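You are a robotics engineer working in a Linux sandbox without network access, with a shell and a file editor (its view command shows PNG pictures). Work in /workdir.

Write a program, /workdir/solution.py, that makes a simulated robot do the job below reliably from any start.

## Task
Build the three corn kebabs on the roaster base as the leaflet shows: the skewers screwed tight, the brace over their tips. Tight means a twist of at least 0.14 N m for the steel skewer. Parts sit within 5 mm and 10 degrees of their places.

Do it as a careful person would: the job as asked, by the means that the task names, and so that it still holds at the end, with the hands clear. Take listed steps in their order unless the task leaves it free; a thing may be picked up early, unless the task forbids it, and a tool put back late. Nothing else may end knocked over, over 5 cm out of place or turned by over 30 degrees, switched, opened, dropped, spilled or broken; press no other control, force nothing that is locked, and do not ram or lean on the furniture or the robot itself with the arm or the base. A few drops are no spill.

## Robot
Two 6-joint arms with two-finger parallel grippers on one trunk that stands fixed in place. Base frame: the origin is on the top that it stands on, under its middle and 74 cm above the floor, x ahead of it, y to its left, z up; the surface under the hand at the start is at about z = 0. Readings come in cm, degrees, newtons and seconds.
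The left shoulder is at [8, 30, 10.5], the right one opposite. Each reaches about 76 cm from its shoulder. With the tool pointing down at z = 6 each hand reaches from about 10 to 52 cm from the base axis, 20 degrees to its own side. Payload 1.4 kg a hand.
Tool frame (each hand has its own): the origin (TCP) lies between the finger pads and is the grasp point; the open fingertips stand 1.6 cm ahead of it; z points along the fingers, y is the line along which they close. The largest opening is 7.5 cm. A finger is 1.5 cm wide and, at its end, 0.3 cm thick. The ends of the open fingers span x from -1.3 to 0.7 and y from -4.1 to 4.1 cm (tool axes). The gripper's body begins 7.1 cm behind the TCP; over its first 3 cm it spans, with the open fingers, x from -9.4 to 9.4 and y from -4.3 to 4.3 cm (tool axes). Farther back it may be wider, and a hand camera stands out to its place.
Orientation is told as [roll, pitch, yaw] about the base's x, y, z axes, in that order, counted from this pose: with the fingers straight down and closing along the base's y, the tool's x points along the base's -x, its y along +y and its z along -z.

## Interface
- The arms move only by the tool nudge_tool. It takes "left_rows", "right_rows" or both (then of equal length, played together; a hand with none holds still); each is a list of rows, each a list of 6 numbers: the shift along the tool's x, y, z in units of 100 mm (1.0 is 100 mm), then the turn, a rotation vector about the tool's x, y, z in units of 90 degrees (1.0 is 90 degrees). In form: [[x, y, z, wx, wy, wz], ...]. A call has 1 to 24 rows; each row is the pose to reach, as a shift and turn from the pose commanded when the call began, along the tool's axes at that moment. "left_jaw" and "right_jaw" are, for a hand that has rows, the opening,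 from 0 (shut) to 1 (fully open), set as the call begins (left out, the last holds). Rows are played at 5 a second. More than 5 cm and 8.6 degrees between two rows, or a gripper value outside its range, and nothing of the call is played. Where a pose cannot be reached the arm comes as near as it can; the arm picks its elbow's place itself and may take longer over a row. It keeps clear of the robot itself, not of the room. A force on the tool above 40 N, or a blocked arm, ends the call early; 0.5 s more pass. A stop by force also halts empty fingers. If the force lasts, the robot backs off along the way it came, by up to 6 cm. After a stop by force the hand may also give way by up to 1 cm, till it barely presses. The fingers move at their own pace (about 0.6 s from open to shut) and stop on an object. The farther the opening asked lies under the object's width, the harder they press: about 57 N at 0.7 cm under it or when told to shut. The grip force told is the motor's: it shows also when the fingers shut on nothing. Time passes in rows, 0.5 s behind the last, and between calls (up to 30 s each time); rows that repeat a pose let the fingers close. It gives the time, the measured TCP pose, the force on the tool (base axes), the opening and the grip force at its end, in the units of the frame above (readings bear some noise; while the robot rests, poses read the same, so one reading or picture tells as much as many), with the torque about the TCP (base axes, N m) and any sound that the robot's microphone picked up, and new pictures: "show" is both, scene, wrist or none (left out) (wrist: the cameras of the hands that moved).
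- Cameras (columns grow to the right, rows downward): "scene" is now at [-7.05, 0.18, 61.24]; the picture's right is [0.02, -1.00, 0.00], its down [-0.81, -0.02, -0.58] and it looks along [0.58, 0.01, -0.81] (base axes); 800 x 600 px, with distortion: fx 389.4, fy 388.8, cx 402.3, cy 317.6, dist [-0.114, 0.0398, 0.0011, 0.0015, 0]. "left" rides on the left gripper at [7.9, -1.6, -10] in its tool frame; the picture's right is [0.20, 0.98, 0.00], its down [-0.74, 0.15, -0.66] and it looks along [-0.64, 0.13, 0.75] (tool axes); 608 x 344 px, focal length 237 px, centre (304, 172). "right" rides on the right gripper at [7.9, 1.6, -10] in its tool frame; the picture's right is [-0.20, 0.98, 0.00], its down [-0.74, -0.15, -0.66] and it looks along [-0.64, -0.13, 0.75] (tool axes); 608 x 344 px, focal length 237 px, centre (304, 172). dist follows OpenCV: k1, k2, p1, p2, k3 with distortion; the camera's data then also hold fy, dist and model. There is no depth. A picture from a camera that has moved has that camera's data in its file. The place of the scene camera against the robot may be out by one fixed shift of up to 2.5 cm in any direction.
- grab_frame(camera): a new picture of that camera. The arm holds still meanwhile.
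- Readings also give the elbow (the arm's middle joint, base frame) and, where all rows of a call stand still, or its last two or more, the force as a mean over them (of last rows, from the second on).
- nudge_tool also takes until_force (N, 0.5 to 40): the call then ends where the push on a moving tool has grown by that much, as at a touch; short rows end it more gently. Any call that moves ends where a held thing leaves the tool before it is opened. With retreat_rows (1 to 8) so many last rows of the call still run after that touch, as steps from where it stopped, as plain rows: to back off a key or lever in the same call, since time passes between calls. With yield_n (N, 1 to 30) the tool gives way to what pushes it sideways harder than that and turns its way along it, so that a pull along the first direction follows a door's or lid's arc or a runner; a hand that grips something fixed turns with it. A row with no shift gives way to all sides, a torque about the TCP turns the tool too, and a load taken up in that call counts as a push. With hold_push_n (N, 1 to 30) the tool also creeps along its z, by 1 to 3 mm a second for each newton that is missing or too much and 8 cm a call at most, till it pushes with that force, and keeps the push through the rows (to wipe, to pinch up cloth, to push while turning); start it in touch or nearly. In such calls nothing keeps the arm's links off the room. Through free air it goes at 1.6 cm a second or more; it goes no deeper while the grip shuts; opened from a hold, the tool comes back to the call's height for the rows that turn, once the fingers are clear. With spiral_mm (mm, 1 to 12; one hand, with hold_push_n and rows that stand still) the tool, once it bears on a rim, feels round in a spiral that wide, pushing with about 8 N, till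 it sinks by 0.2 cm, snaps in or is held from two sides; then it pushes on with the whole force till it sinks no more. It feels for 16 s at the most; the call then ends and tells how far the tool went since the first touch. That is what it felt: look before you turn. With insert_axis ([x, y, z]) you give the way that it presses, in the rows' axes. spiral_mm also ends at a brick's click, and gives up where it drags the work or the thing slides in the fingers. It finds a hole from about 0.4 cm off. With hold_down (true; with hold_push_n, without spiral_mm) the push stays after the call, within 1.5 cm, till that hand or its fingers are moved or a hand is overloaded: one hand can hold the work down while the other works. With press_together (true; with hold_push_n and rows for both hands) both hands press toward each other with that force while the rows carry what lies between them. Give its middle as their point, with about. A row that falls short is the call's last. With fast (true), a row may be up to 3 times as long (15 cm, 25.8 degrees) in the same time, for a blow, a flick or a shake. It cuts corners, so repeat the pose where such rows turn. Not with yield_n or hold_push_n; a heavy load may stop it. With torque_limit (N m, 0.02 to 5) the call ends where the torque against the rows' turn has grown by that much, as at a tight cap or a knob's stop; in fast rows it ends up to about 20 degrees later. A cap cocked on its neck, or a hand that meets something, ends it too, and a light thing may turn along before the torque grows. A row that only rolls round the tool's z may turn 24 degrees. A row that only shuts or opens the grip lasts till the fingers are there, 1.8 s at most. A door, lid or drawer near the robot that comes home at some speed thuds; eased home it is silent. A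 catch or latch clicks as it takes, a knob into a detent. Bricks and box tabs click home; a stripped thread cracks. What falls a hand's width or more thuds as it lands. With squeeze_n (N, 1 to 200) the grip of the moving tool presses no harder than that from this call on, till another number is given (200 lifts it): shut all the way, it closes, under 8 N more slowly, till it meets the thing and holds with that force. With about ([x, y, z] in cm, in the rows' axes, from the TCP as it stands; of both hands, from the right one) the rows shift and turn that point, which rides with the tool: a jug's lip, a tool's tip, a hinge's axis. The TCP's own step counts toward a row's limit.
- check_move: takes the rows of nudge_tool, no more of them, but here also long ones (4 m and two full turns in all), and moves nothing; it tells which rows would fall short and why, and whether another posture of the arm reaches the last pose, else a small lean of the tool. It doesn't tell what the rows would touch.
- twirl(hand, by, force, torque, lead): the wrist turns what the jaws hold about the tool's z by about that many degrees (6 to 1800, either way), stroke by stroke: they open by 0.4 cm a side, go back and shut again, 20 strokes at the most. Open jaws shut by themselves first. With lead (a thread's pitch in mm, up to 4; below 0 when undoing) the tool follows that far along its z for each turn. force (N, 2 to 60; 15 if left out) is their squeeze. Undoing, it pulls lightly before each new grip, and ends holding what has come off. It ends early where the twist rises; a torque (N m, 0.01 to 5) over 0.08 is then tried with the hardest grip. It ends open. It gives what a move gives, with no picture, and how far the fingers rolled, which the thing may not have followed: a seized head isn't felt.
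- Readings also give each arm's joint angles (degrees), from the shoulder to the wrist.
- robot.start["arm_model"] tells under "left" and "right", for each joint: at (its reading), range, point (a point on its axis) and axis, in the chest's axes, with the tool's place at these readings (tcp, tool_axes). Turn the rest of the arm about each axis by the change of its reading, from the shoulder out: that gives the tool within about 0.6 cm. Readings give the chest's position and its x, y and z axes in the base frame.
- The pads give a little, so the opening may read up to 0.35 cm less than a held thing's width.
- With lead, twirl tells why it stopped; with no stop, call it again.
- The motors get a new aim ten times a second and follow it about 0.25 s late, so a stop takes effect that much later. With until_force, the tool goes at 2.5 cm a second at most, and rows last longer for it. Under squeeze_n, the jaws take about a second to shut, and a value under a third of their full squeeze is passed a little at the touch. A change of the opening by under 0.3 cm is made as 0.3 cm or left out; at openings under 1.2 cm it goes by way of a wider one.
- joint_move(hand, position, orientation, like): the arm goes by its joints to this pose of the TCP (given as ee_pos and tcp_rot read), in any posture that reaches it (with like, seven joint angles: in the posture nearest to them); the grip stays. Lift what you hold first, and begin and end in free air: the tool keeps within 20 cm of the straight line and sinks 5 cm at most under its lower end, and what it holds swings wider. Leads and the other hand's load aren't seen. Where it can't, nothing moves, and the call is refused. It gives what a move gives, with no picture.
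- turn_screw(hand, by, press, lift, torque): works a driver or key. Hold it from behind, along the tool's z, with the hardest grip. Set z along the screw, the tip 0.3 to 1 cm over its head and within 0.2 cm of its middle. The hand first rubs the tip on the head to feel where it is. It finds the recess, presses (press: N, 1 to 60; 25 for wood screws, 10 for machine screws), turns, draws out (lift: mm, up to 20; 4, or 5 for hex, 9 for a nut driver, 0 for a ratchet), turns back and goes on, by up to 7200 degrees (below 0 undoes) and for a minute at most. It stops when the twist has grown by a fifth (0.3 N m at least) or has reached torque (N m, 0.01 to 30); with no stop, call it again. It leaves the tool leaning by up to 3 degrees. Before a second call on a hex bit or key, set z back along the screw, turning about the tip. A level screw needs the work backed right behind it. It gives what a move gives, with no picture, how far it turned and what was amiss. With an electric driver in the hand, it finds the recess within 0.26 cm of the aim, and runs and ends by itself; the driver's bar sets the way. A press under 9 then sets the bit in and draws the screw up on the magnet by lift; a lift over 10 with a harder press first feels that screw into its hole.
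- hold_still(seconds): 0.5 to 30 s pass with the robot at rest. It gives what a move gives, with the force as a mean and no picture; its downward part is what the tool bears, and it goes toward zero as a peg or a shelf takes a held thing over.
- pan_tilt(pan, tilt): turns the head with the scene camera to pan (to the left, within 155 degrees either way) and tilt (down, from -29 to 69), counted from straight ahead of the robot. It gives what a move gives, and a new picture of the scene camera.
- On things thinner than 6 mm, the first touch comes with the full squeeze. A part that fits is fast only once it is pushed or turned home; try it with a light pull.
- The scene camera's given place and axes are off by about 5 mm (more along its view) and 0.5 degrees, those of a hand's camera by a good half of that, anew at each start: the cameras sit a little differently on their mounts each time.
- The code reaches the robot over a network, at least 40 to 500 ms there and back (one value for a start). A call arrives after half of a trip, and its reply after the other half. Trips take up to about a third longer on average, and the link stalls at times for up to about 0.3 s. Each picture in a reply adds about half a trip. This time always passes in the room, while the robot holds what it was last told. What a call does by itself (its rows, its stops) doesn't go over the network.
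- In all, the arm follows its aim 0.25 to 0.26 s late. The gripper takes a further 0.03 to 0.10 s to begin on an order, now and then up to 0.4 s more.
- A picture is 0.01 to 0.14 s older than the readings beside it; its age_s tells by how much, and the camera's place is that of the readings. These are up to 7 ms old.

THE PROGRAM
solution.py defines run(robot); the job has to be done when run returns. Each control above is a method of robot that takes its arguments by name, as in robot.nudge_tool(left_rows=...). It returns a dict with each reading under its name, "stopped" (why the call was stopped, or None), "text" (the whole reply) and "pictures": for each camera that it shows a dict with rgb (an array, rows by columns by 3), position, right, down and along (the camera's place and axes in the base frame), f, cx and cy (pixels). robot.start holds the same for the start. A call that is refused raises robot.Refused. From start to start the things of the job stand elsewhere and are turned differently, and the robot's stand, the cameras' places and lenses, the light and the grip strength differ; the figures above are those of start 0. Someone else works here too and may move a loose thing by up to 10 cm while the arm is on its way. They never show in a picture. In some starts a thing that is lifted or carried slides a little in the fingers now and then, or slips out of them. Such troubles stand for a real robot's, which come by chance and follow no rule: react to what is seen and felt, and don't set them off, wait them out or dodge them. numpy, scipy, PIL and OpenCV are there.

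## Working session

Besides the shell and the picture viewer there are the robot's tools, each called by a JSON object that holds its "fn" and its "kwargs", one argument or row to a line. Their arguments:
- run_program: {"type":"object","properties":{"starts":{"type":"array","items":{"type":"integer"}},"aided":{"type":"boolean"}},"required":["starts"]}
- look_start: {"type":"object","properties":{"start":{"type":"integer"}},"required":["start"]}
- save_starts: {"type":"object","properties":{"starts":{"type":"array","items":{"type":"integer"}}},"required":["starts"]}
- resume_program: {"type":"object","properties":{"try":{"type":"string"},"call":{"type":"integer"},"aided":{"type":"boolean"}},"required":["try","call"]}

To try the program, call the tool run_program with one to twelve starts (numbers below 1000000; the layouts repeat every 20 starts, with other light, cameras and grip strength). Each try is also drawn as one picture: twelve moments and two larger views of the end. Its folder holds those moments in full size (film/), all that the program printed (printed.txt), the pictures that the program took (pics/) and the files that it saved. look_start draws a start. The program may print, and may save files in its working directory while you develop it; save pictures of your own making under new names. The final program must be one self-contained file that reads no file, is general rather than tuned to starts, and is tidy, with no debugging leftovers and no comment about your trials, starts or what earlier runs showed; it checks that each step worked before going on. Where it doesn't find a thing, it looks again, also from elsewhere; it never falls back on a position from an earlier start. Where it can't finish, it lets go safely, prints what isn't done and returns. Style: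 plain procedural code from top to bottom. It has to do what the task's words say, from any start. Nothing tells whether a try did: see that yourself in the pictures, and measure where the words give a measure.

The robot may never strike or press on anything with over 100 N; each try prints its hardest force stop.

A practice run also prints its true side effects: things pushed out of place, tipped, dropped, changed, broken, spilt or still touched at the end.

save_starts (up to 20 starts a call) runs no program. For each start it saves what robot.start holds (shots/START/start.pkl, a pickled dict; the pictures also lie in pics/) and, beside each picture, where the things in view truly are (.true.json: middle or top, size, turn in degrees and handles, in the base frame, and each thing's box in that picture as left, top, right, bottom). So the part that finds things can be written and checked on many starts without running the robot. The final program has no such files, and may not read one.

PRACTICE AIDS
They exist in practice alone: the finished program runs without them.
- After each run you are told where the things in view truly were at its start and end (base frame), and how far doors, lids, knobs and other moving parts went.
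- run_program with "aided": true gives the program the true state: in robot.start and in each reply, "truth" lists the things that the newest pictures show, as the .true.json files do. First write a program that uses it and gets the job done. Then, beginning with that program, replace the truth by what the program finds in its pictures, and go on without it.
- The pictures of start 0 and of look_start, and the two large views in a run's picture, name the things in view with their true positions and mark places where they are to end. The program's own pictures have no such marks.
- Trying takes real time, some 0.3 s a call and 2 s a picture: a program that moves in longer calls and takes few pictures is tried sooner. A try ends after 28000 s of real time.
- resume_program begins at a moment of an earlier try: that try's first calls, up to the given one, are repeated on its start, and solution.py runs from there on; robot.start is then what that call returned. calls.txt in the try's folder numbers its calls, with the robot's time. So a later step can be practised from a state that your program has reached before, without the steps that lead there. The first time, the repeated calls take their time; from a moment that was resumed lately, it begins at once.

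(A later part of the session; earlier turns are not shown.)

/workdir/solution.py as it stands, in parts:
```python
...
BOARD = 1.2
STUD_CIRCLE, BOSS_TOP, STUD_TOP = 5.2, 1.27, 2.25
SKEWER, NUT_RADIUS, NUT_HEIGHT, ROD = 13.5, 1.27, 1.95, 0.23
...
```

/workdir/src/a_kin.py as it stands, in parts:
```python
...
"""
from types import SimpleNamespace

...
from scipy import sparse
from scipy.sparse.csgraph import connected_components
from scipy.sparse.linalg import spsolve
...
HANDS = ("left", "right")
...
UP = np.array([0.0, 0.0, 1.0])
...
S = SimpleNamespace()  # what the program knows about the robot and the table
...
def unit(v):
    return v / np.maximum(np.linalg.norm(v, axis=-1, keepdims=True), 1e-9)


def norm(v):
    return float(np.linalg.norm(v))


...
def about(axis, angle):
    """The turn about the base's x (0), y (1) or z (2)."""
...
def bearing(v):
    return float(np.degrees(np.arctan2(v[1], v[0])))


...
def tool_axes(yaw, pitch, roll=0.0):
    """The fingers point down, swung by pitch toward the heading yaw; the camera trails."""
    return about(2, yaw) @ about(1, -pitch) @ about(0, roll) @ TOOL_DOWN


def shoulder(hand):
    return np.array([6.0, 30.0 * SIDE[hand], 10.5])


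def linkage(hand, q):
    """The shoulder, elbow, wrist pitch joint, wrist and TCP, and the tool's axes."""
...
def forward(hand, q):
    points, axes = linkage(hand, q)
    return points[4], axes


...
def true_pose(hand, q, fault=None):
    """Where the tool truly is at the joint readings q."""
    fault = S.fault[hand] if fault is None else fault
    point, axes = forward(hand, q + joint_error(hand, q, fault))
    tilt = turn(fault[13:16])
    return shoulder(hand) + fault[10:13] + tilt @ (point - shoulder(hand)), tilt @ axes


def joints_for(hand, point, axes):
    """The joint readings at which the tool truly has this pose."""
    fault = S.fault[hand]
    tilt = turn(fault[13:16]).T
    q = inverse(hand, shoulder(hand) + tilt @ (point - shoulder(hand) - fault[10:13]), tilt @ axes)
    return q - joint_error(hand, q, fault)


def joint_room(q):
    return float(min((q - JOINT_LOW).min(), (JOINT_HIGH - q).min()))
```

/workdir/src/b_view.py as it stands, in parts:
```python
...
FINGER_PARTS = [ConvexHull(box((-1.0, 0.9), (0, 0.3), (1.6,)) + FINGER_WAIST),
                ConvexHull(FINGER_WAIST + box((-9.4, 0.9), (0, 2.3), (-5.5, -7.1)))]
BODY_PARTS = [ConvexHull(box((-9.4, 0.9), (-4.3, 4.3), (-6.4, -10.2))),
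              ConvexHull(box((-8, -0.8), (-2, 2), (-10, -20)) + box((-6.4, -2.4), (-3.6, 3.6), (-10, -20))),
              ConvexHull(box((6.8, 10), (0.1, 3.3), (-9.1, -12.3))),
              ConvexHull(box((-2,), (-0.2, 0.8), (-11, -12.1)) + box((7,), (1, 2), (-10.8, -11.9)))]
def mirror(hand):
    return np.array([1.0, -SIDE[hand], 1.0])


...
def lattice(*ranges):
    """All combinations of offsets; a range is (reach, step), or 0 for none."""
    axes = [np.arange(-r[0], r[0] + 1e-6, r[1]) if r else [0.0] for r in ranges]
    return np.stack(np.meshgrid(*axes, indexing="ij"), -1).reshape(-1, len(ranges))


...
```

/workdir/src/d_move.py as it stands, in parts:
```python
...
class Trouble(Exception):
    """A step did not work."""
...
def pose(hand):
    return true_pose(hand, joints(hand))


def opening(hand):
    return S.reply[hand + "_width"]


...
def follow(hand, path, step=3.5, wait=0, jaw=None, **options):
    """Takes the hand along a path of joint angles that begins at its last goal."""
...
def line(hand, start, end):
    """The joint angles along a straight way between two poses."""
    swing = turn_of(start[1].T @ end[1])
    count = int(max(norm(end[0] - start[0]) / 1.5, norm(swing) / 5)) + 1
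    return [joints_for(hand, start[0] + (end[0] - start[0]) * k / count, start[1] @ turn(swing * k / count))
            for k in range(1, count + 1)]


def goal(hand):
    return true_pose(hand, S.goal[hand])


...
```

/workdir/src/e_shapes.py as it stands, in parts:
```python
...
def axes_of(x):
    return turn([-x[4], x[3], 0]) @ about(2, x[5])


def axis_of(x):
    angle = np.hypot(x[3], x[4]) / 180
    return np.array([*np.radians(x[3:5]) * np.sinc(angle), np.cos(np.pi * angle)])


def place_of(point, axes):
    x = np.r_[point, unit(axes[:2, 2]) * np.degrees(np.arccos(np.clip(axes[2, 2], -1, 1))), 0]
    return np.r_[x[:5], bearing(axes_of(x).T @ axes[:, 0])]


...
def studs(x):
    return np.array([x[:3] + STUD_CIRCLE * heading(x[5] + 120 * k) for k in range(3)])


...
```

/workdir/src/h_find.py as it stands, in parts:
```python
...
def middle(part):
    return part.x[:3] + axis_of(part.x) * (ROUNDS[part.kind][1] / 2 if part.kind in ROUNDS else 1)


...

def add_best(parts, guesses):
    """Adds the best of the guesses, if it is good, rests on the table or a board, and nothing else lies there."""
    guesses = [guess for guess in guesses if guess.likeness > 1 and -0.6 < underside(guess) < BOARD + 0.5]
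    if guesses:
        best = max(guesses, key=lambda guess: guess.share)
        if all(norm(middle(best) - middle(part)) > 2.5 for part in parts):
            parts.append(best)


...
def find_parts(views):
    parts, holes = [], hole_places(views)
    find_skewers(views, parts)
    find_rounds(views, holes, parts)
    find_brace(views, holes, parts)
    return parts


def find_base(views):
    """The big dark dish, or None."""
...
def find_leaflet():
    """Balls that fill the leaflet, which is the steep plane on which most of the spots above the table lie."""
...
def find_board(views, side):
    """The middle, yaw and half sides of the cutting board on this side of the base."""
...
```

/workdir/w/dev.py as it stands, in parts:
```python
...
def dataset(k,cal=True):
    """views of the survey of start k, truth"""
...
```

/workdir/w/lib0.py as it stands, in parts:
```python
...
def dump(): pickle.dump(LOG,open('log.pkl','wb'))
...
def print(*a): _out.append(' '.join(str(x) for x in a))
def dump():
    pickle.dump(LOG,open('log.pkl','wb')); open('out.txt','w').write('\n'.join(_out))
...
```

View /workdir/w/o0.png

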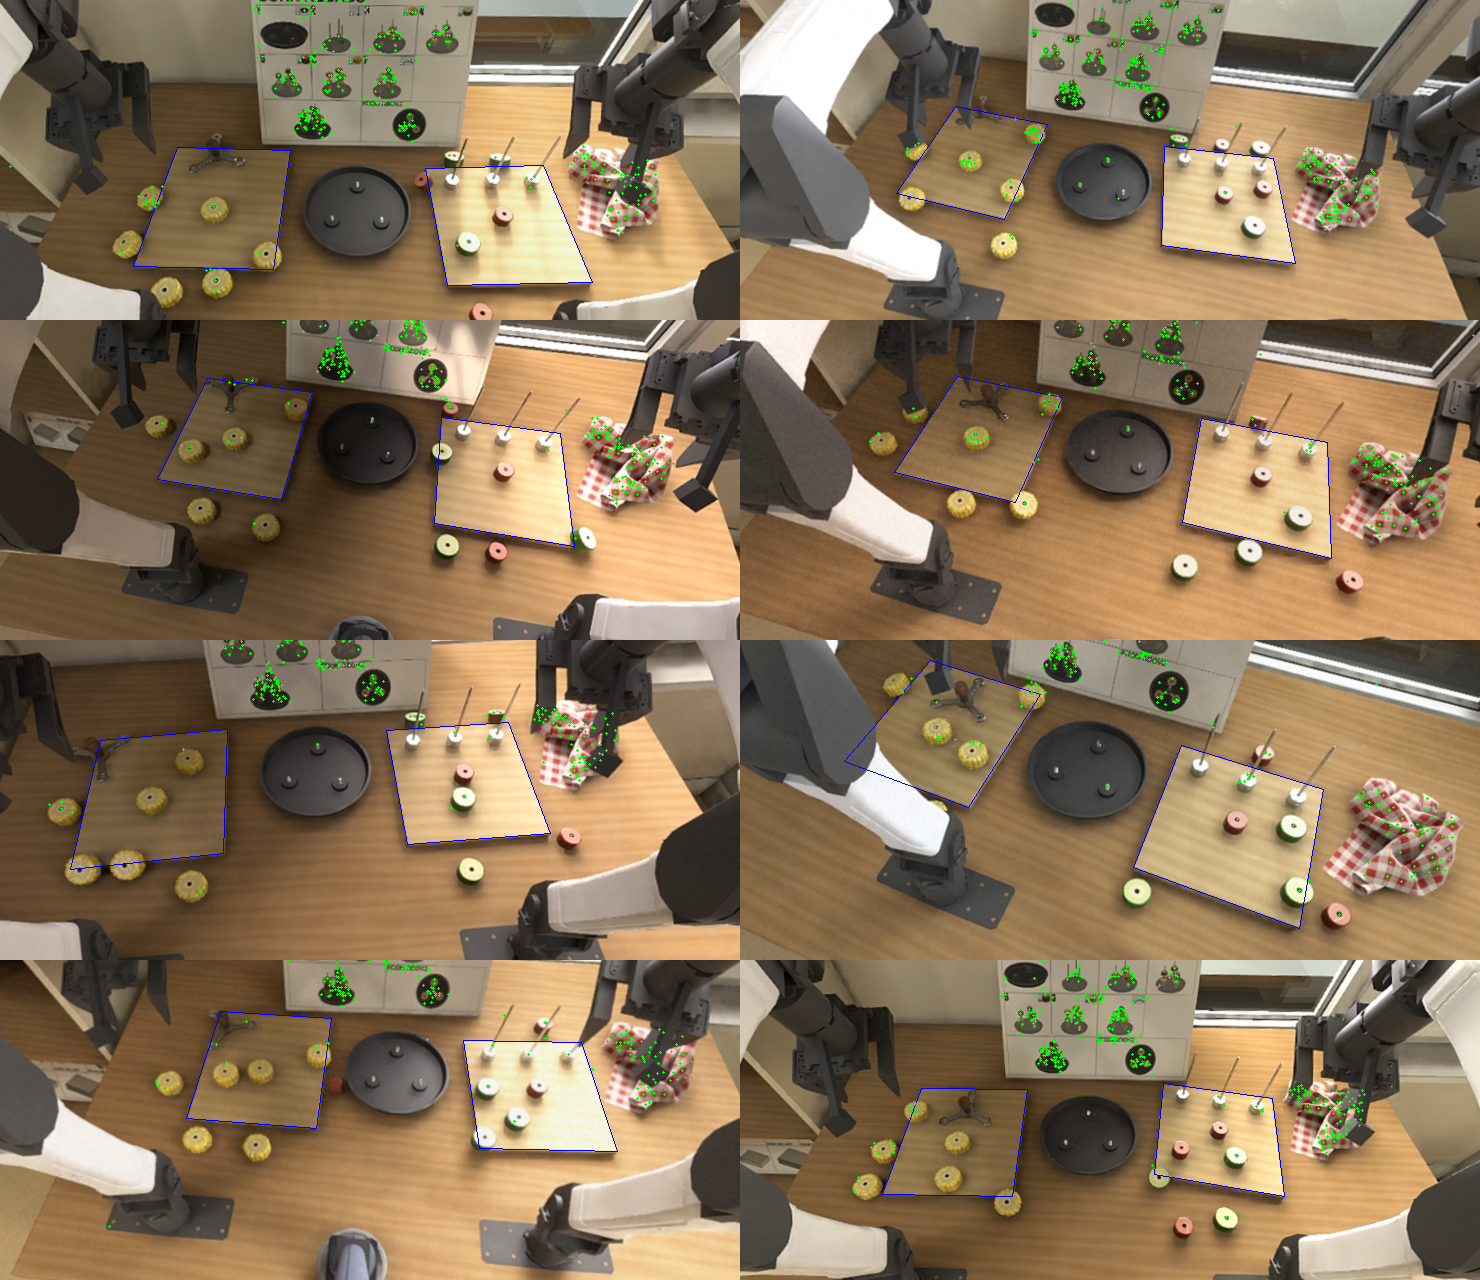

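```bash
cd /workdir && git mv -k x y 2>/dev/null; mv src/h_find.py src/f_find.py; rm src/f_room.py; mv src/g_survey.py src/h_survey.py
cat > src/g_room.py <<'E'

# ---------------------------------------------------------------- keeping clear of things

def balls(points, radius):
    """Obstacles are balls: rows of a middle and a radius."""
    points = np.reshape(points, (-1, 3))
    return np.c_[points, np.full(len(points), radius)]


NOTHING = np.zeros((0, 4))
PART_BALLS = {
    "skewer": np.vstack([balls(0.95 * UP, 1.4), balls(np.linspace(2.4 * UP, 13.3 * UP, 22), 0.25)]),
    "brace": np.vstack([balls(np.vstack(BRACE_PLATE)[::3] - 0.15 * UP, 0.2), balls(UP, 0.9), balls(3.1 * UP, 1.3)]),
    **{kind: np.vstack([balls(arc(radius - 0.5, 0, 330, 12) + z * UP, 0.5) for z in (0.5, height - 0.5)]
                       + [balls(height / 2 * UP, height / 2)]) for kind, (radius, height) in ROUNDS.items()}}
ROBOT_BALLS = np.vstack([balls(np.linspace([6, y, 2], [6, y, 12], 4), 4.5) for y in (30, -30)]
                        + [balls(np.linspace([-1, 0, 2], [-6, 0, 60], 16), 5)])
BODY_CORNERS = np.vstack([part.points for part in BODY_PARTS])
FINGER_EDGES = np.vstack([np.linspace(part.points[:4], part.points[4:8], 6).reshape(-1, 3) for part in FINGER_PARTS])
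JOINT_LEVERS = np.array([0.7, 0.7, 0.55, 0.4, 0.3, 0.2])  # cm for a degree


def balls_of(part):
    own = PART_BALLS[part.kind]
    return np.c_[part.x[:3] + own[:, :3] @ axes_of(part.x).T, own[:, 3]]


def obstacles(hand, *without):
    """All that this hand could hit, but for the given parts."""
    other = HANDS[1 - HANDS.index(hand)]
    knots, (point, axes) = linkage(other, S.goal[other])[0], goal(other)
    arm = [balls(np.linspace(knots[:-1], knots[1:], 5), 6), balls(point + (BODY_CORNERS * mirror(other)) @ axes.T, 3)]
    parts = [balls_of(part) for part in S.loose + S.built if not any(part is thing for thing in without)]
    return np.vstack([ROBOT_BALLS, S.fixed] + arm + parts)


def above_ground(points):
    """How far points are from the table and the boards."""
    gaps = points[:, 2]
    for x in S.boards:
        outside = abs((points - [x[0], x[1], 0]) @ about(2, x[2]))[:, :2] - x[3:5]
        gaps = np.minimum(gaps, np.maximum(outside.max(1), points[:, 2] - BOARD))
    return gaps


def hull_gap(hull, points, radii):
    return ((points @ hull.equations[:, :3].T + hull.equations[:, 3]).max(1) - radii).min()


def clearance(hand, q, width, room, load=NOTHING):
    """How much more than the least safe gap the arm and its load (balls in tool axes) keep from everything."""
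    if joint_room(q) < 0.5:
        return -np.inf
    knots, (point, axes) = linkage(hand, q)[0], true_pose(hand, q)
    limbs = balls(np.vstack([np.linspace(knots[1], knots[2], 5), knots[3]]), 4.5)
    cargo = np.c_[point + load[:, :3] @ axes.T, load[:, 3]]
    spheres = np.vstack([limbs, cargo])
    gaps = [(cdist(spheres[:, :3], room[:, :3]) - spheres[:, 3:] - room[:, 3]).min(),
            (above_ground(spheres[:, :3]) - spheres[:, 3]).min()]
    near = np.vstack([room[cdist(room[:, :3], [point - 7 * axes[:, 2]])[:, 0] < 20],
                      balls(np.linspace(knots[0], knots[1], 5), 3.5)])
    local = (near[:, :3] - point) @ axes * mirror(hand)
    folded = np.c_[local[:, 0], abs(local[:, 1]) - width / 2, local[:, 2]]
    gaps += [hull_gap(part, local, near[:, 3]) - 0.5 for part in BODY_PARTS]
    gaps += [hull_gap(part, folded, near[:, 3]) - 0.2 for part in FINGER_PARTS]
    fingers = np.vstack([(FINGER_EDGES + [0, width / 2, 0]) * [1, side, 1] for side in (1, -1)])
    gaps += [above_ground(point + fingers @ axes.T).min() - 0.15,
             above_ground(point + (BODY_CORNERS * mirror(hand)) @ axes.T).min() - 0.5]
    return min(gaps)


def between(start, end):
    count = int(norm((end - start) * JOINT_LEVERS) / 1.5) + 2
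    return np.linspace(start, end, count + 1)[1:]


def waypoints(hand, start, end, chance):
    """Random postures near two postures, and high above the way between them."""
    first, last = forward(hand, start)[0], forward(hand, end)[0]
    postures = [q + chance.normal(0, 3, 6) / JOINT_LEVERS for q in (start, end) for _ in range(8)]
    for _ in range(40):
        point = first + (last - first) * chance.uniform(-0.1, 1.1) + chance.normal(0, 4, 3)
        point[2] = chance.uniform(8, 34)
        yaw = bearing(point - shoulder(hand)) + chance.uniform(-50, 50)
        postures.append(joints_for(hand, point, tool_axes(yaw, chance.uniform(0, 60))))
    return postures


def route(hand, start, end, width, load):
    """A short chain of postures with free ways between them; the margin may shrink only at its ends."""
    room, chance = obstacles(hand), np.random.default_rng(0)
    ends = [(q, clearance(hand, q, width, room, load)) for q in (start, end)]

    def free(q):
        margin = min(1.5, *(gap - 0.15 + 0.1 * norm((q - posture) * JOINT_LEVERS) for posture, gap in ends))
        return clearance(hand, q, width, room, load) > margin

    nodes, passable = [start, end], {}
    for _ in range(5):
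        costs = cdist(nodes * JOINT_LEVERS, nodes * JOINT_LEVERS) + 8
        for _ in range(120):
            for edge in passable:
                costs[edge] = costs[edge[::-1]] = costs[edge] if passable[edge] else np.inf
            before, chain = dijkstra(costs, indices=1, return_predecessors=True)[1], [0]
            if before[0] < 0:
                break
            while chain[-1] != 1:
                chain.append(before[chain[-1]])
            for edge in zip(chain, chain[1:]):
                if edge not in passable:
                    passable[edge] = all(map(free, chance.permutation(between(nodes[edge[0]], nodes[edge[1]]))))
                if not passable[edge]:
                    break
            else:
                return [nodes[k] for k in chain[1:]]
        nodes = list(nodes) + list(filter(free, waypoints(hand, start, end, chance)))
    raise Trouble(f"the {hand} hand finds no free way")


def travel(hand, end, width=None):
    """Takes the hand, with what it holds, round all obstacles to a posture."""
    held = S.held[hand]
    load = NOTHING if held is None else np.c_[(PART_BALLS[held.kind][:, :3] - held.grasp[0]) @ held.grasp[1],
                                              PART_BALLS[held.kind][:, 3]]
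    for q in route(hand, S.goal[hand], end, max(opening(hand), width or 0), load):
        stopped = follow(hand, between(S.goal[hand], q), step=4 if held is None else 3, jaw=width)
        if stopped:
            raise Trouble(f"the {hand} hand was stopped on its way: {stopped}")
E
cat > src/i_plan.py <<'E'

# ---------------------------------------------------------------- planning grasps
# A grasp is the tool's pose in the axes of the part. A site is where a part is to go on.

PAD = np.array([-0.15, 0, 0.8])  # the point of the finger pads through which a part's axis runs
WIDTHS = {"skewer": 2 * ROD, "brace": 2 * KNOB_RADIUS, **{kind: 2 * radius + 0.1 for kind, (radius, _) in ROUNDS.items()}}
PLAY = 1.6  # how much wider than a part the fingers open round it
HOVER = 1.3  # how far above its site a part is lined up


def grasp_at(height, pitch, spin=0.0):
    axes = tool_axes(spin, pitch)
    return height * UP - axes @ PAD, axes


def grasp_height(kind, pitch):
    """Rounds are held as low as the fingertips allow, skewers so that the camera sees the nut."""
    cosine, sine = np.cos(np.radians(pitch)), abs(np.sin(np.radians(pitch)))
    if kind in ROUNDS:
        return 0.8 * cosine + 1.05 * sine + 0.25
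    return 3.3 if kind == "brace" else float(np.clip(4.6 / max(sine, 0.1), 7.0, 9.0))


def posture(hand, point, axes, grasp):
    """The joint angles at which a part in this grasp has this pose."""
    return joints_for(hand, point + axes @ grasp[0], axes @ grasp[1])


def ease(q):
    """How comfortable a posture is."""
    return min(joint_room(q), 15) / 30 - abs(q[5]) / 200 - abs(q[4]) / 200


def way_in(hand, q, width, room):
    """A posture a little way off, from which the open hand has a straight way to this one."""
    point, axes = true_pose(hand, q)
    back = unit(axes[:, 0] * [1, 1, 0])
    for up, aside in ((4.5, 0), (4, 3), (4, -3), (8.5, 0), (1.5, 5), (3, -7), (1.5, -7), (6, -5), (6, 5)):
        path = line(hand, (point, axes), (point + up * UP + aside * back, axes))
        if (joint_room(path[-1]) > 2 and min(clearance(hand, path[-1], w, room) for w in (0, width)) > 0.7
                and all(clearance(hand, q, width, room) > 0 for q in path)):
            return path[-1]
    return None


def picks(hand, part, pitch):
    """Yields ways to take hold of a part with the fingers at this pitch to its axis, best first."""
    room, others, options = obstacles(hand), obstacles(hand, part), []
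    places = [part.x]
    if part.kind in ROUNDS and axis_of(part.x)[2] < 0.5:
        places.append(place_of(part.x[:3] + axis_of(part.x) * ROUNDS[part.kind][1], axes_of(part.x) @ about(0, 180)))
    for x, spin in product(places, range(0, 360, 10)):
        for higher, play in ((0, PLAY), (0, 1.0), (0.35, 1.0)):
            grasp = grasp_at(grasp_height(part.kind, pitch) + higher, pitch, spin)
            q, width = posture(hand, x[:3], axes_of(x), grasp), WIDTHS[part.kind] + play
            if joint_room(q) > 3 and clearance(hand, q, width, room) > 0:
                lifted = posture(hand, x[:3] + UP, axes_of(x), grasp)
                score = min(clearance(hand, lifted, width, others), 1) + ease(q) + play / 2 - higher
                options.append(SimpleNamespace(hand=hand, part=part, x=x, grasp=grasp, q=q, width=width, score=score))
                break
    for option in sorted(options, key=lambda option: -option.score):
        if clearance(hand, posture(hand, option.x[:3] + 2.5 * UP, axes_of(option.x), option.grasp), 0, others) > 0:
            option.entry = way_in(hand, option.q, option.width, room)
            if option.entry is not None:
                yield option


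def plan_mount(hand, kind, grasp, site, first=False):
    """The part's axes with which it best goes down onto a site, and how low it gets; or None."""
    room, width, best = obstacles(hand), WIDTHS[kind] + 1.2, None
    heights = np.linspace(site.top[2] + HOVER, site.seat, int(2 * (site.top[2] + HOVER - site.seat)) + 2)
    for yaw in site.yaws:
        path, gaps = [posture(hand, np.r_[site.top[:2], heights[0]], about(2, yaw), grasp)], []
        while joint_room(path[-1]) > 3 and len(gaps) < len(heights):
            gaps.append(clearance(hand, path[-1], width, room))
            if gaps[-1] < 0:
                gaps.pop()
                break
            path.append(posture(hand, np.r_[site.top[:2], heights[min(len(gaps), len(heights) - 1)]], about(2, yaw), grasp))
        if gaps and heights[len(gaps) - 1] <= site.seat + site.slide + 0.01:
            low = heights[len(gaps) - 1]
            score = ease(path[0]) + min(gaps[0], 2) / 2 + min(np.median(gaps), 1) - 0.4 * low
            if best is None or score > best.score:
                best = SimpleNamespace(axes=about(2, yaw), low=low, score=score)
            if first:
                break
    return best


def nearer_first(point):
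    return sorted(HANDS, key=lambda hand: norm(point - shoulder(hand)))


def plan_direct(part, site):
    """A pick with which the part can go straight onto the site, or None."""
    pitches = (30, 35, 25, 40, 44, 20) if axis_of(part.x)[2] > 0.5 else (65, 58, 72)
    for pitch, hand in product(pitches, nearer_first(part.x[:3])):
        for pick in picks(hand, part, pitch):
            if plan_mount(hand, part.kind, pick.grasp, site, True):
                return pick
            if part.kind != "brace":
                break
    return None


def free_spots(part):
    """Level places with room all round, those in front of the base first."""
    points = lattice((14, 2), (44, 2), 0) + [28, 0, 0]
    room = np.vstack([obstacles(hand, part) for hand in HANDS])
    room = room[room[:, 2] - room[:, 3] < 4]
    reach = abs(PART_BALLS[part.kind][:, :2]).max() + 1.5
    for point in sorted(points, key=lambda point: norm(point - S.base[:3] + [16, 0, 0])):
        levels = 3 - above_ground(point + np.vstack([arc(reach), np.zeros(3)]) + 3 * UP)
        on_board = above_ground(point + np.vstack([arc(reach), np.zeros(3)]) + 0.5 * UP) < 0
        if (on_board.all() or not on_board.any()) and (cdist([point[:2]], room[:, :2]) - room[:, 3]).min() > reach + 1.5:
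            yield point + BOARD * on_board[0] * UP


def plan_put(hand, part, grasp, spot):
    """Yields places at the spot where a part in this grasp can be let go, upright or on its side."""
    room, spin = obstacles(hand, part), bearing(grasp[1][:, 1]) - 90
    outward = bearing(spot - shoulder(hand))
    for lying, swing in product((0, 90) if part.kind in ROUNDS else (0,), (0, -30, 30, -60, 60, -90, 90, 180)):
        axes = about(2, outward + swing) @ about(1, lying) @ about(2, -spin)
        x = place_of(spot + UP * (ROUNDS[part.kind][0] if lying else 0), axes)
        path = [posture(hand, x[:3] + z * UP, axes, grasp) for z in (0.1, 2, 4)]
        if all(joint_room(q) > 3 and clearance(hand, q, WIDTHS[part.kind] + 1.2, room) > 0 for q in path):
            yield x


def plan_relay(part, site):
    """A pick, and a place to set the part down from where it can go straight onto the site; or None."""
    pitches = (20, 0, 35, -20, 10, -10, -30) if axis_of(part.x)[2] > 0.5 else (60, 75, 90)
    options = [pick for pitch, hand in product(pitches, nearer_first(part.x[:3])) for pick in islice(picks(hand, part, pitch), 1)]
    for spot in islice(free_spots(part), 0, 90, 3) if options else ():
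        for pick in options[:4]:
            for x in islice(plan_put(pick.hand, part, pick.grasp, spot), 0, 5 if part.kind == "brace" or axis_of(part.x)[2] < 0.5 else 1):
                was, part.x = part.x, x
                onward = plan_direct(part, site)
                part.x = was
                if onward:
                    return pick, x
    return None


def plan_strokes(skewer, height, pitches, width, least):
    """The hand, grasp and range of yaws with the longest clockwise stroke about a skewer; or None."""
    options = []
    for hand, pitch in product(HANDS, pitches):
        room, grasp = obstacles(hand), grasp_at(height, pitch)
        yaws = np.arange(175, -180, -5) + bearing(skewer.x[:3] - shoulder(hand))
        path = [posture(hand, skewer.x[:3], about(2, yaw), grasp) for yaw in yaws]
        free = [joint_room(q) > 3 and clearance(hand, q, width, room) > 0.15 for q in path]
        edges = np.flatnonzero(np.diff(np.r_[0, free, 0])).reshape(-1, 2)
        for first, end in edges[edges[:, 1] - edges[:, 0] > least / 5]:
            options.append(SimpleNamespace(hand=hand, grasp=grasp, yaws=yaws[first:end], path=path[first:end]))
    for option in sorted(options, key=lambda option: -len(option.yaws)):
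        for option.door in np.argsort(abs(np.arange(len(option.yaws)) - len(option.yaws) / 2)):
            option.entry = way_in(option.hand, option.path[option.door], width, obstacles(option.hand))
            if option.entry is not None:
                return option
    return None


def stud_site(k):
    top = studs(S.base)[k] + STUD_TOP * UP
    return SimpleNamespace(top=top, seat=top[2] - 1.0, slide=0, yaws=range(0, 360, 10), skewers=[])


def skewer_site(skewer):
    return SimpleNamespace(top=skewer.x[:3] + SKEWER * axis_of(skewer.x), seat=skewer.stack + 0.3, slide=4.2,
                           yaws=range(0, 360, 10), skewers=[skewer])


def brace_site(skewers):
    top = np.mean([skewer_site(skewer).top for skewer in skewers], axis=0)
    return SimpleNamespace(top=top, seat=skewers[0].stack + 0.1, slide=0.7, yaws=S.base[5] + 120 * np.arange(3), skewers=skewers)
E
python3 - <<'E'
import re
s=open('/workdir/src/a_kin.py').read()
s=s.replace("from types import","from itertools import islice, product\nfrom types import").replace("import connected_components","import connected_components, dijkstra")
open('/workdir/src/a_kin.py','w').write(s)
s=open('/workdir/src/d_move.py').read()
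s+='''    S.held = {hand: None for hand in HANDS}
    S.loose, S.built, S.boards, S.fixed = [], [], [], NOTHING
'''
open('/workdir/src/d_move.py','w').write(s)
s=open('/workdir/src/f_find.py').read()
s=s.replace('''def add_best(''','''def level(part):
    """A round that leans by less than a board's edge would make it lean lies flat."""
    if part.kind in ROUNDS and norm(part.x[3:5]) < 11:
        part.x = np.r_[middle(part) - ROUNDS[part.kind][1] / 2 * UP, 0, 0, 0]
    return part


def add_best(''').replace("parts.append(best)","parts.append(level(best))")
s+='''

def map_table(views):
    """Finds all that stands on the table."""
    S.base, S.loose = find_base(views), find_parts(views)
    if S.base is None:
        raise Trouble("the roaster base is not found")
    S.boards = [find_board(views, side) for side in (1, -1)]
    known = np.vstack([find_leaflet(), balls(arc(9.5, 0, 354, 60) + S.base[:3] + 1.2 * UP, 0.65),
                       balls(studs(S.base) + 0.5 * UP, 1.4)]
                      + [balls(part.x[:3], 0.7) for part in S.loose if part.kind == "skewer"])
    spots, explained = S.spots[S.spots[:, 2] > 1.7], np.vstack([known] + [balls_of(part) for part in S.loose])
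    spots = spots[(cdist(spots, explained[:, :3]) - explained[:, 3]).min(1) > 2]
    S.fixed = np.vstack([known, balls(spots[(cdist(spots, spots) < 4).sum(1) > 3], 1.8)])
'''
open('/workdir/src/f_find.py','w').write(s)
E
cat > w/t9.py <<'E'
exec(open('w/dev.py').read())
for k in map(int,sys.argv[1:]):
    V,T=dataset(k);t0=time.process_time();map_table(V);P=S.loose
    print('start',k,'cpu %.1f'%(time.process_time()-t0),[count(P,n) for n in SHAPES],len(S.fixed),[(p.kind,round(p.share,2),round(p.col,2)) for p in P if p.likeness<1.3])
    pickle.dump((S.fault,S.base,S.loose,S.boards,S.fixed),open('w/cal/M%d.pkl'%k,'wb'))
E
export OMP_NUM_THREADS=1; (python3 w/t9.py 0 1 2 4 5 6 7 8 9 > w/a1.txt 2>&1 &) ; python3 w/t9.py 10 11 12 13 14 15 16 17 18 19 > w/a2.txt; sleep 3; cat w/a1.txt w/a2.txt
```

```text
start 0 cpu 13.1 [3, 1, 6, 3, 3] 537 []
start 1 cpu 10.9 [3, 1, 6, 3, 3] 574 []
start 2 cpu 11.0 [3, 1, 6, 3, 3] 567 []
start 4 cpu 17.7 [3, 1, 6, 3, 3] 572 [('corn', 0.67, np.float64(0.78))]
start 5 cpu 17.1 [3, 1, 6, 3, 3] 547 [('sausage', 0.66, np.float64(0.82))]
start 6 cpu 14.3 [3, 1, 6, 3, 3] 534 []
start 7 cpu 16.5 [3, 1, 6, 3, 4] 507 [('sausage', 0.66, np.float64(0.33))]
start 8 cpu 11.9 [3, 1, 6, 3, 3] 544 []
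start 9 cpu 11.6 [3, 1, 6, 3, 3] 539 []
start 10 cpu 12.6 [3, 1, 6, 3, 3] 576 []
start 11 cpu 10.7 [3, 1, 6, 3, 3] 569 []
start 12 cpu 10.8 [3, 1, 6, 3, 3] 514 []
start 13 cpu 11.8 [3, 1, 6, 3, 3] 554 []
start 14 cpu 18.4 [3, 1, 6, 3, 3] 584 [('sausage', 0.67, np.float64(0.88))]
start 15 cpu 13.7 [3, 1, 6, 3, 3] 510 []
start 16 cpu 13.2 [3, 1, 6, 3, 3] 557 []
start 17 cpu 12.1 [3, 1, 6, 3, 3] 561 []
start 18 cpu 13.8 [3, 1, 6, 3, 3] 571 [('corn', 0.68, np.float64(0.85))]
start 19 cpu 11.7 [3, 1, 6, 3, 3] 567 []
```

```bash
cd /workdir && ls -la src w && wc -l src/*
```

```text
src:
total 92
drwxr-xr-x 2 agent agent  4096 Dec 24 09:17 .
drwxr-xr-x 8 agent agent  4096 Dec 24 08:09 ..
-rw-r--r-- 1 agent agent  5078 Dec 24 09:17 a_kin.py
-rw-r--r-- 1 agent agent 11872 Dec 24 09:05 b_view.py
-rw-r--r-- 1 agent agent  8210 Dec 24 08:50 c_cal.py
-rw-r--r-- 1 agent agent  4423 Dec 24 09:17 d_move.py
-rw-r--r-- 1 agent agent  3541 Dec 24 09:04 e_shapes.py
-rw-r--r-- 1 agent agent 12925 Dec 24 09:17 f_find.py
-rw-r--r-- 1 agent agent  6427 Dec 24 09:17 g_room.py
-rw-r--r-- 1 agent agent  1895 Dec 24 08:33 h_survey.py
-rw-r--r-- 1 agent agent  9170 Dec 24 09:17 i_plan.py

w:
total 22436
drwxr-xr-x 3 agent agent    4096 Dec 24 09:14 .
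drwxr-xr-x 8 agent agent    4096 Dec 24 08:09 ..
-rw-r--r-- 1 agent agent     462 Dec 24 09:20 a1.txt
-rw-r--r-- 1 agent agent     477 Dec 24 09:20 a2.txt
-rw-r--r-- 1 agent agent   17942 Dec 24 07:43 all.txt
-rw-r--r-- 1 agent agent     846 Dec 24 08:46 ba.py
-rw-r--r-- 1 agent agent     586 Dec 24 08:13 build.py
drwxr-xr-x 2 agent agent    4096 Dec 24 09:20 cal
-rw-r--r-- 1 agent agent     951 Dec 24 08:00 cal1.py
-rw-r--r-- 1 agent agent    2178 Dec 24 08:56 dev.py
-rw-r--r-- 1 agent agent    2943 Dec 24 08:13 devlog.py
-rw-r--r-- 1 agent agent    1189 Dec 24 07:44 e1.py
-rw-r--r-- 1 agent agent      46 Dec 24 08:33 e10.py
-rw-r--r-- 1 agent agent    1552 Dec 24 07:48 e2.py
-rw-r--r-- 1 agent agent     995 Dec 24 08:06 e3.py
-rw-r--r-- 1 agent agent    1430 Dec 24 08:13 e5.py
-rw-r--r-- 1 agent agent    1779 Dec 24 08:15 e6.py
-rw-r--r-- 1 agent agent    2448 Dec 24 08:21 e7.py
-rw-r--r-- 1 agent agent    3020 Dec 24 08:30 e8.py
-rw-r--r-- 1 agent agent    4005 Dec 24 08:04 efit.py
-rw-r--r-- 1 agent agent     651 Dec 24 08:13 fault0.pkl
-rw-r--r-- 1 agent agent    2547 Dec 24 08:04 fing.py
-rw-r--r-- 1 agent agent    2703 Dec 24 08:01 fit.py
-rw-r--r-- 1 agent agent    2120 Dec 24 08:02 geo.py
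-rw-r--r-- 1 agent agent    2202 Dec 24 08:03 geo2.py
-rw-r--r-- 1 agent agent    1964 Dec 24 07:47 kin0.py
-rw-r--r-- 1 agent agent  859814 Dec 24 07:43 leaf0.png
-rw-r--r-- 1 agent agent    4055 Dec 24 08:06 lib0.py
-rw-r--r-- 1 agent agent 2753729 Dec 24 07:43 m0.png
-rw-r--r-- 1 agent agent 2735676 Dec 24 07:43 m1.png
-rw-r--r-- 1 agent agent 2828285 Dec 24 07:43 m2.png
-rw-r--r-- 1 agent agent 2778466 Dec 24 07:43 m3.png
-rw-r--r-- 1 agent agent 2007099 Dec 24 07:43 m4.png
-rw-r--r-- 1 agent agent     734 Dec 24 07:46 mm.py
-rw-r--r-- 1 agent agent     763 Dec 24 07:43 mont.py
-rw-r--r-- 1 agent agent 2376806 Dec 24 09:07 o.png
-rw-r--r-- 1 agent agent 2666564 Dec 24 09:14 o0.png
-rw-r--r-- 1 agent agent 3762198 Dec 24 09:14 o9.png
-rw-r--r-- 1 agent agent    6186 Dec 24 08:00 sfm.py
-rw-r--r-- 1 agent agent     427 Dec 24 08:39 t.py
-rw-r--r-- 1 agent agent     708 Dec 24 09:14 t10.py
-rw-r--r-- 1 agent agent     770 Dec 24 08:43 t2.py
-rw-r--r-- 1 agent agent     701 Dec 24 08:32 t3.py
-rw-r--r-- 1 agent agent    1199 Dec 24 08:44 t4.py
-rw-r--r-- 1 agent agent     353 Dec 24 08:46 t5.py
-rw-r--r-- 1 agent agent     247 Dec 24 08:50 t6.py
-rw-r--r-- 1 agent agent     743 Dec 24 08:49 t7.py
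-rw-r--r-- 1 agent agent     392 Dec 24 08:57 t8.py
-rw-r--r-- 1 agent agent     386 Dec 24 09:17 t9.py
  139 src/a_kin.py
  230 src/b_view.py
  135 src/c_cal.py
  120 src/d_move.py
   86 src/e_shapes.py
  258 src/f_find.py
  128 src/g_room.py
   43 src/h_survey.py
  177 src/i_plan.py
 1316 total
```

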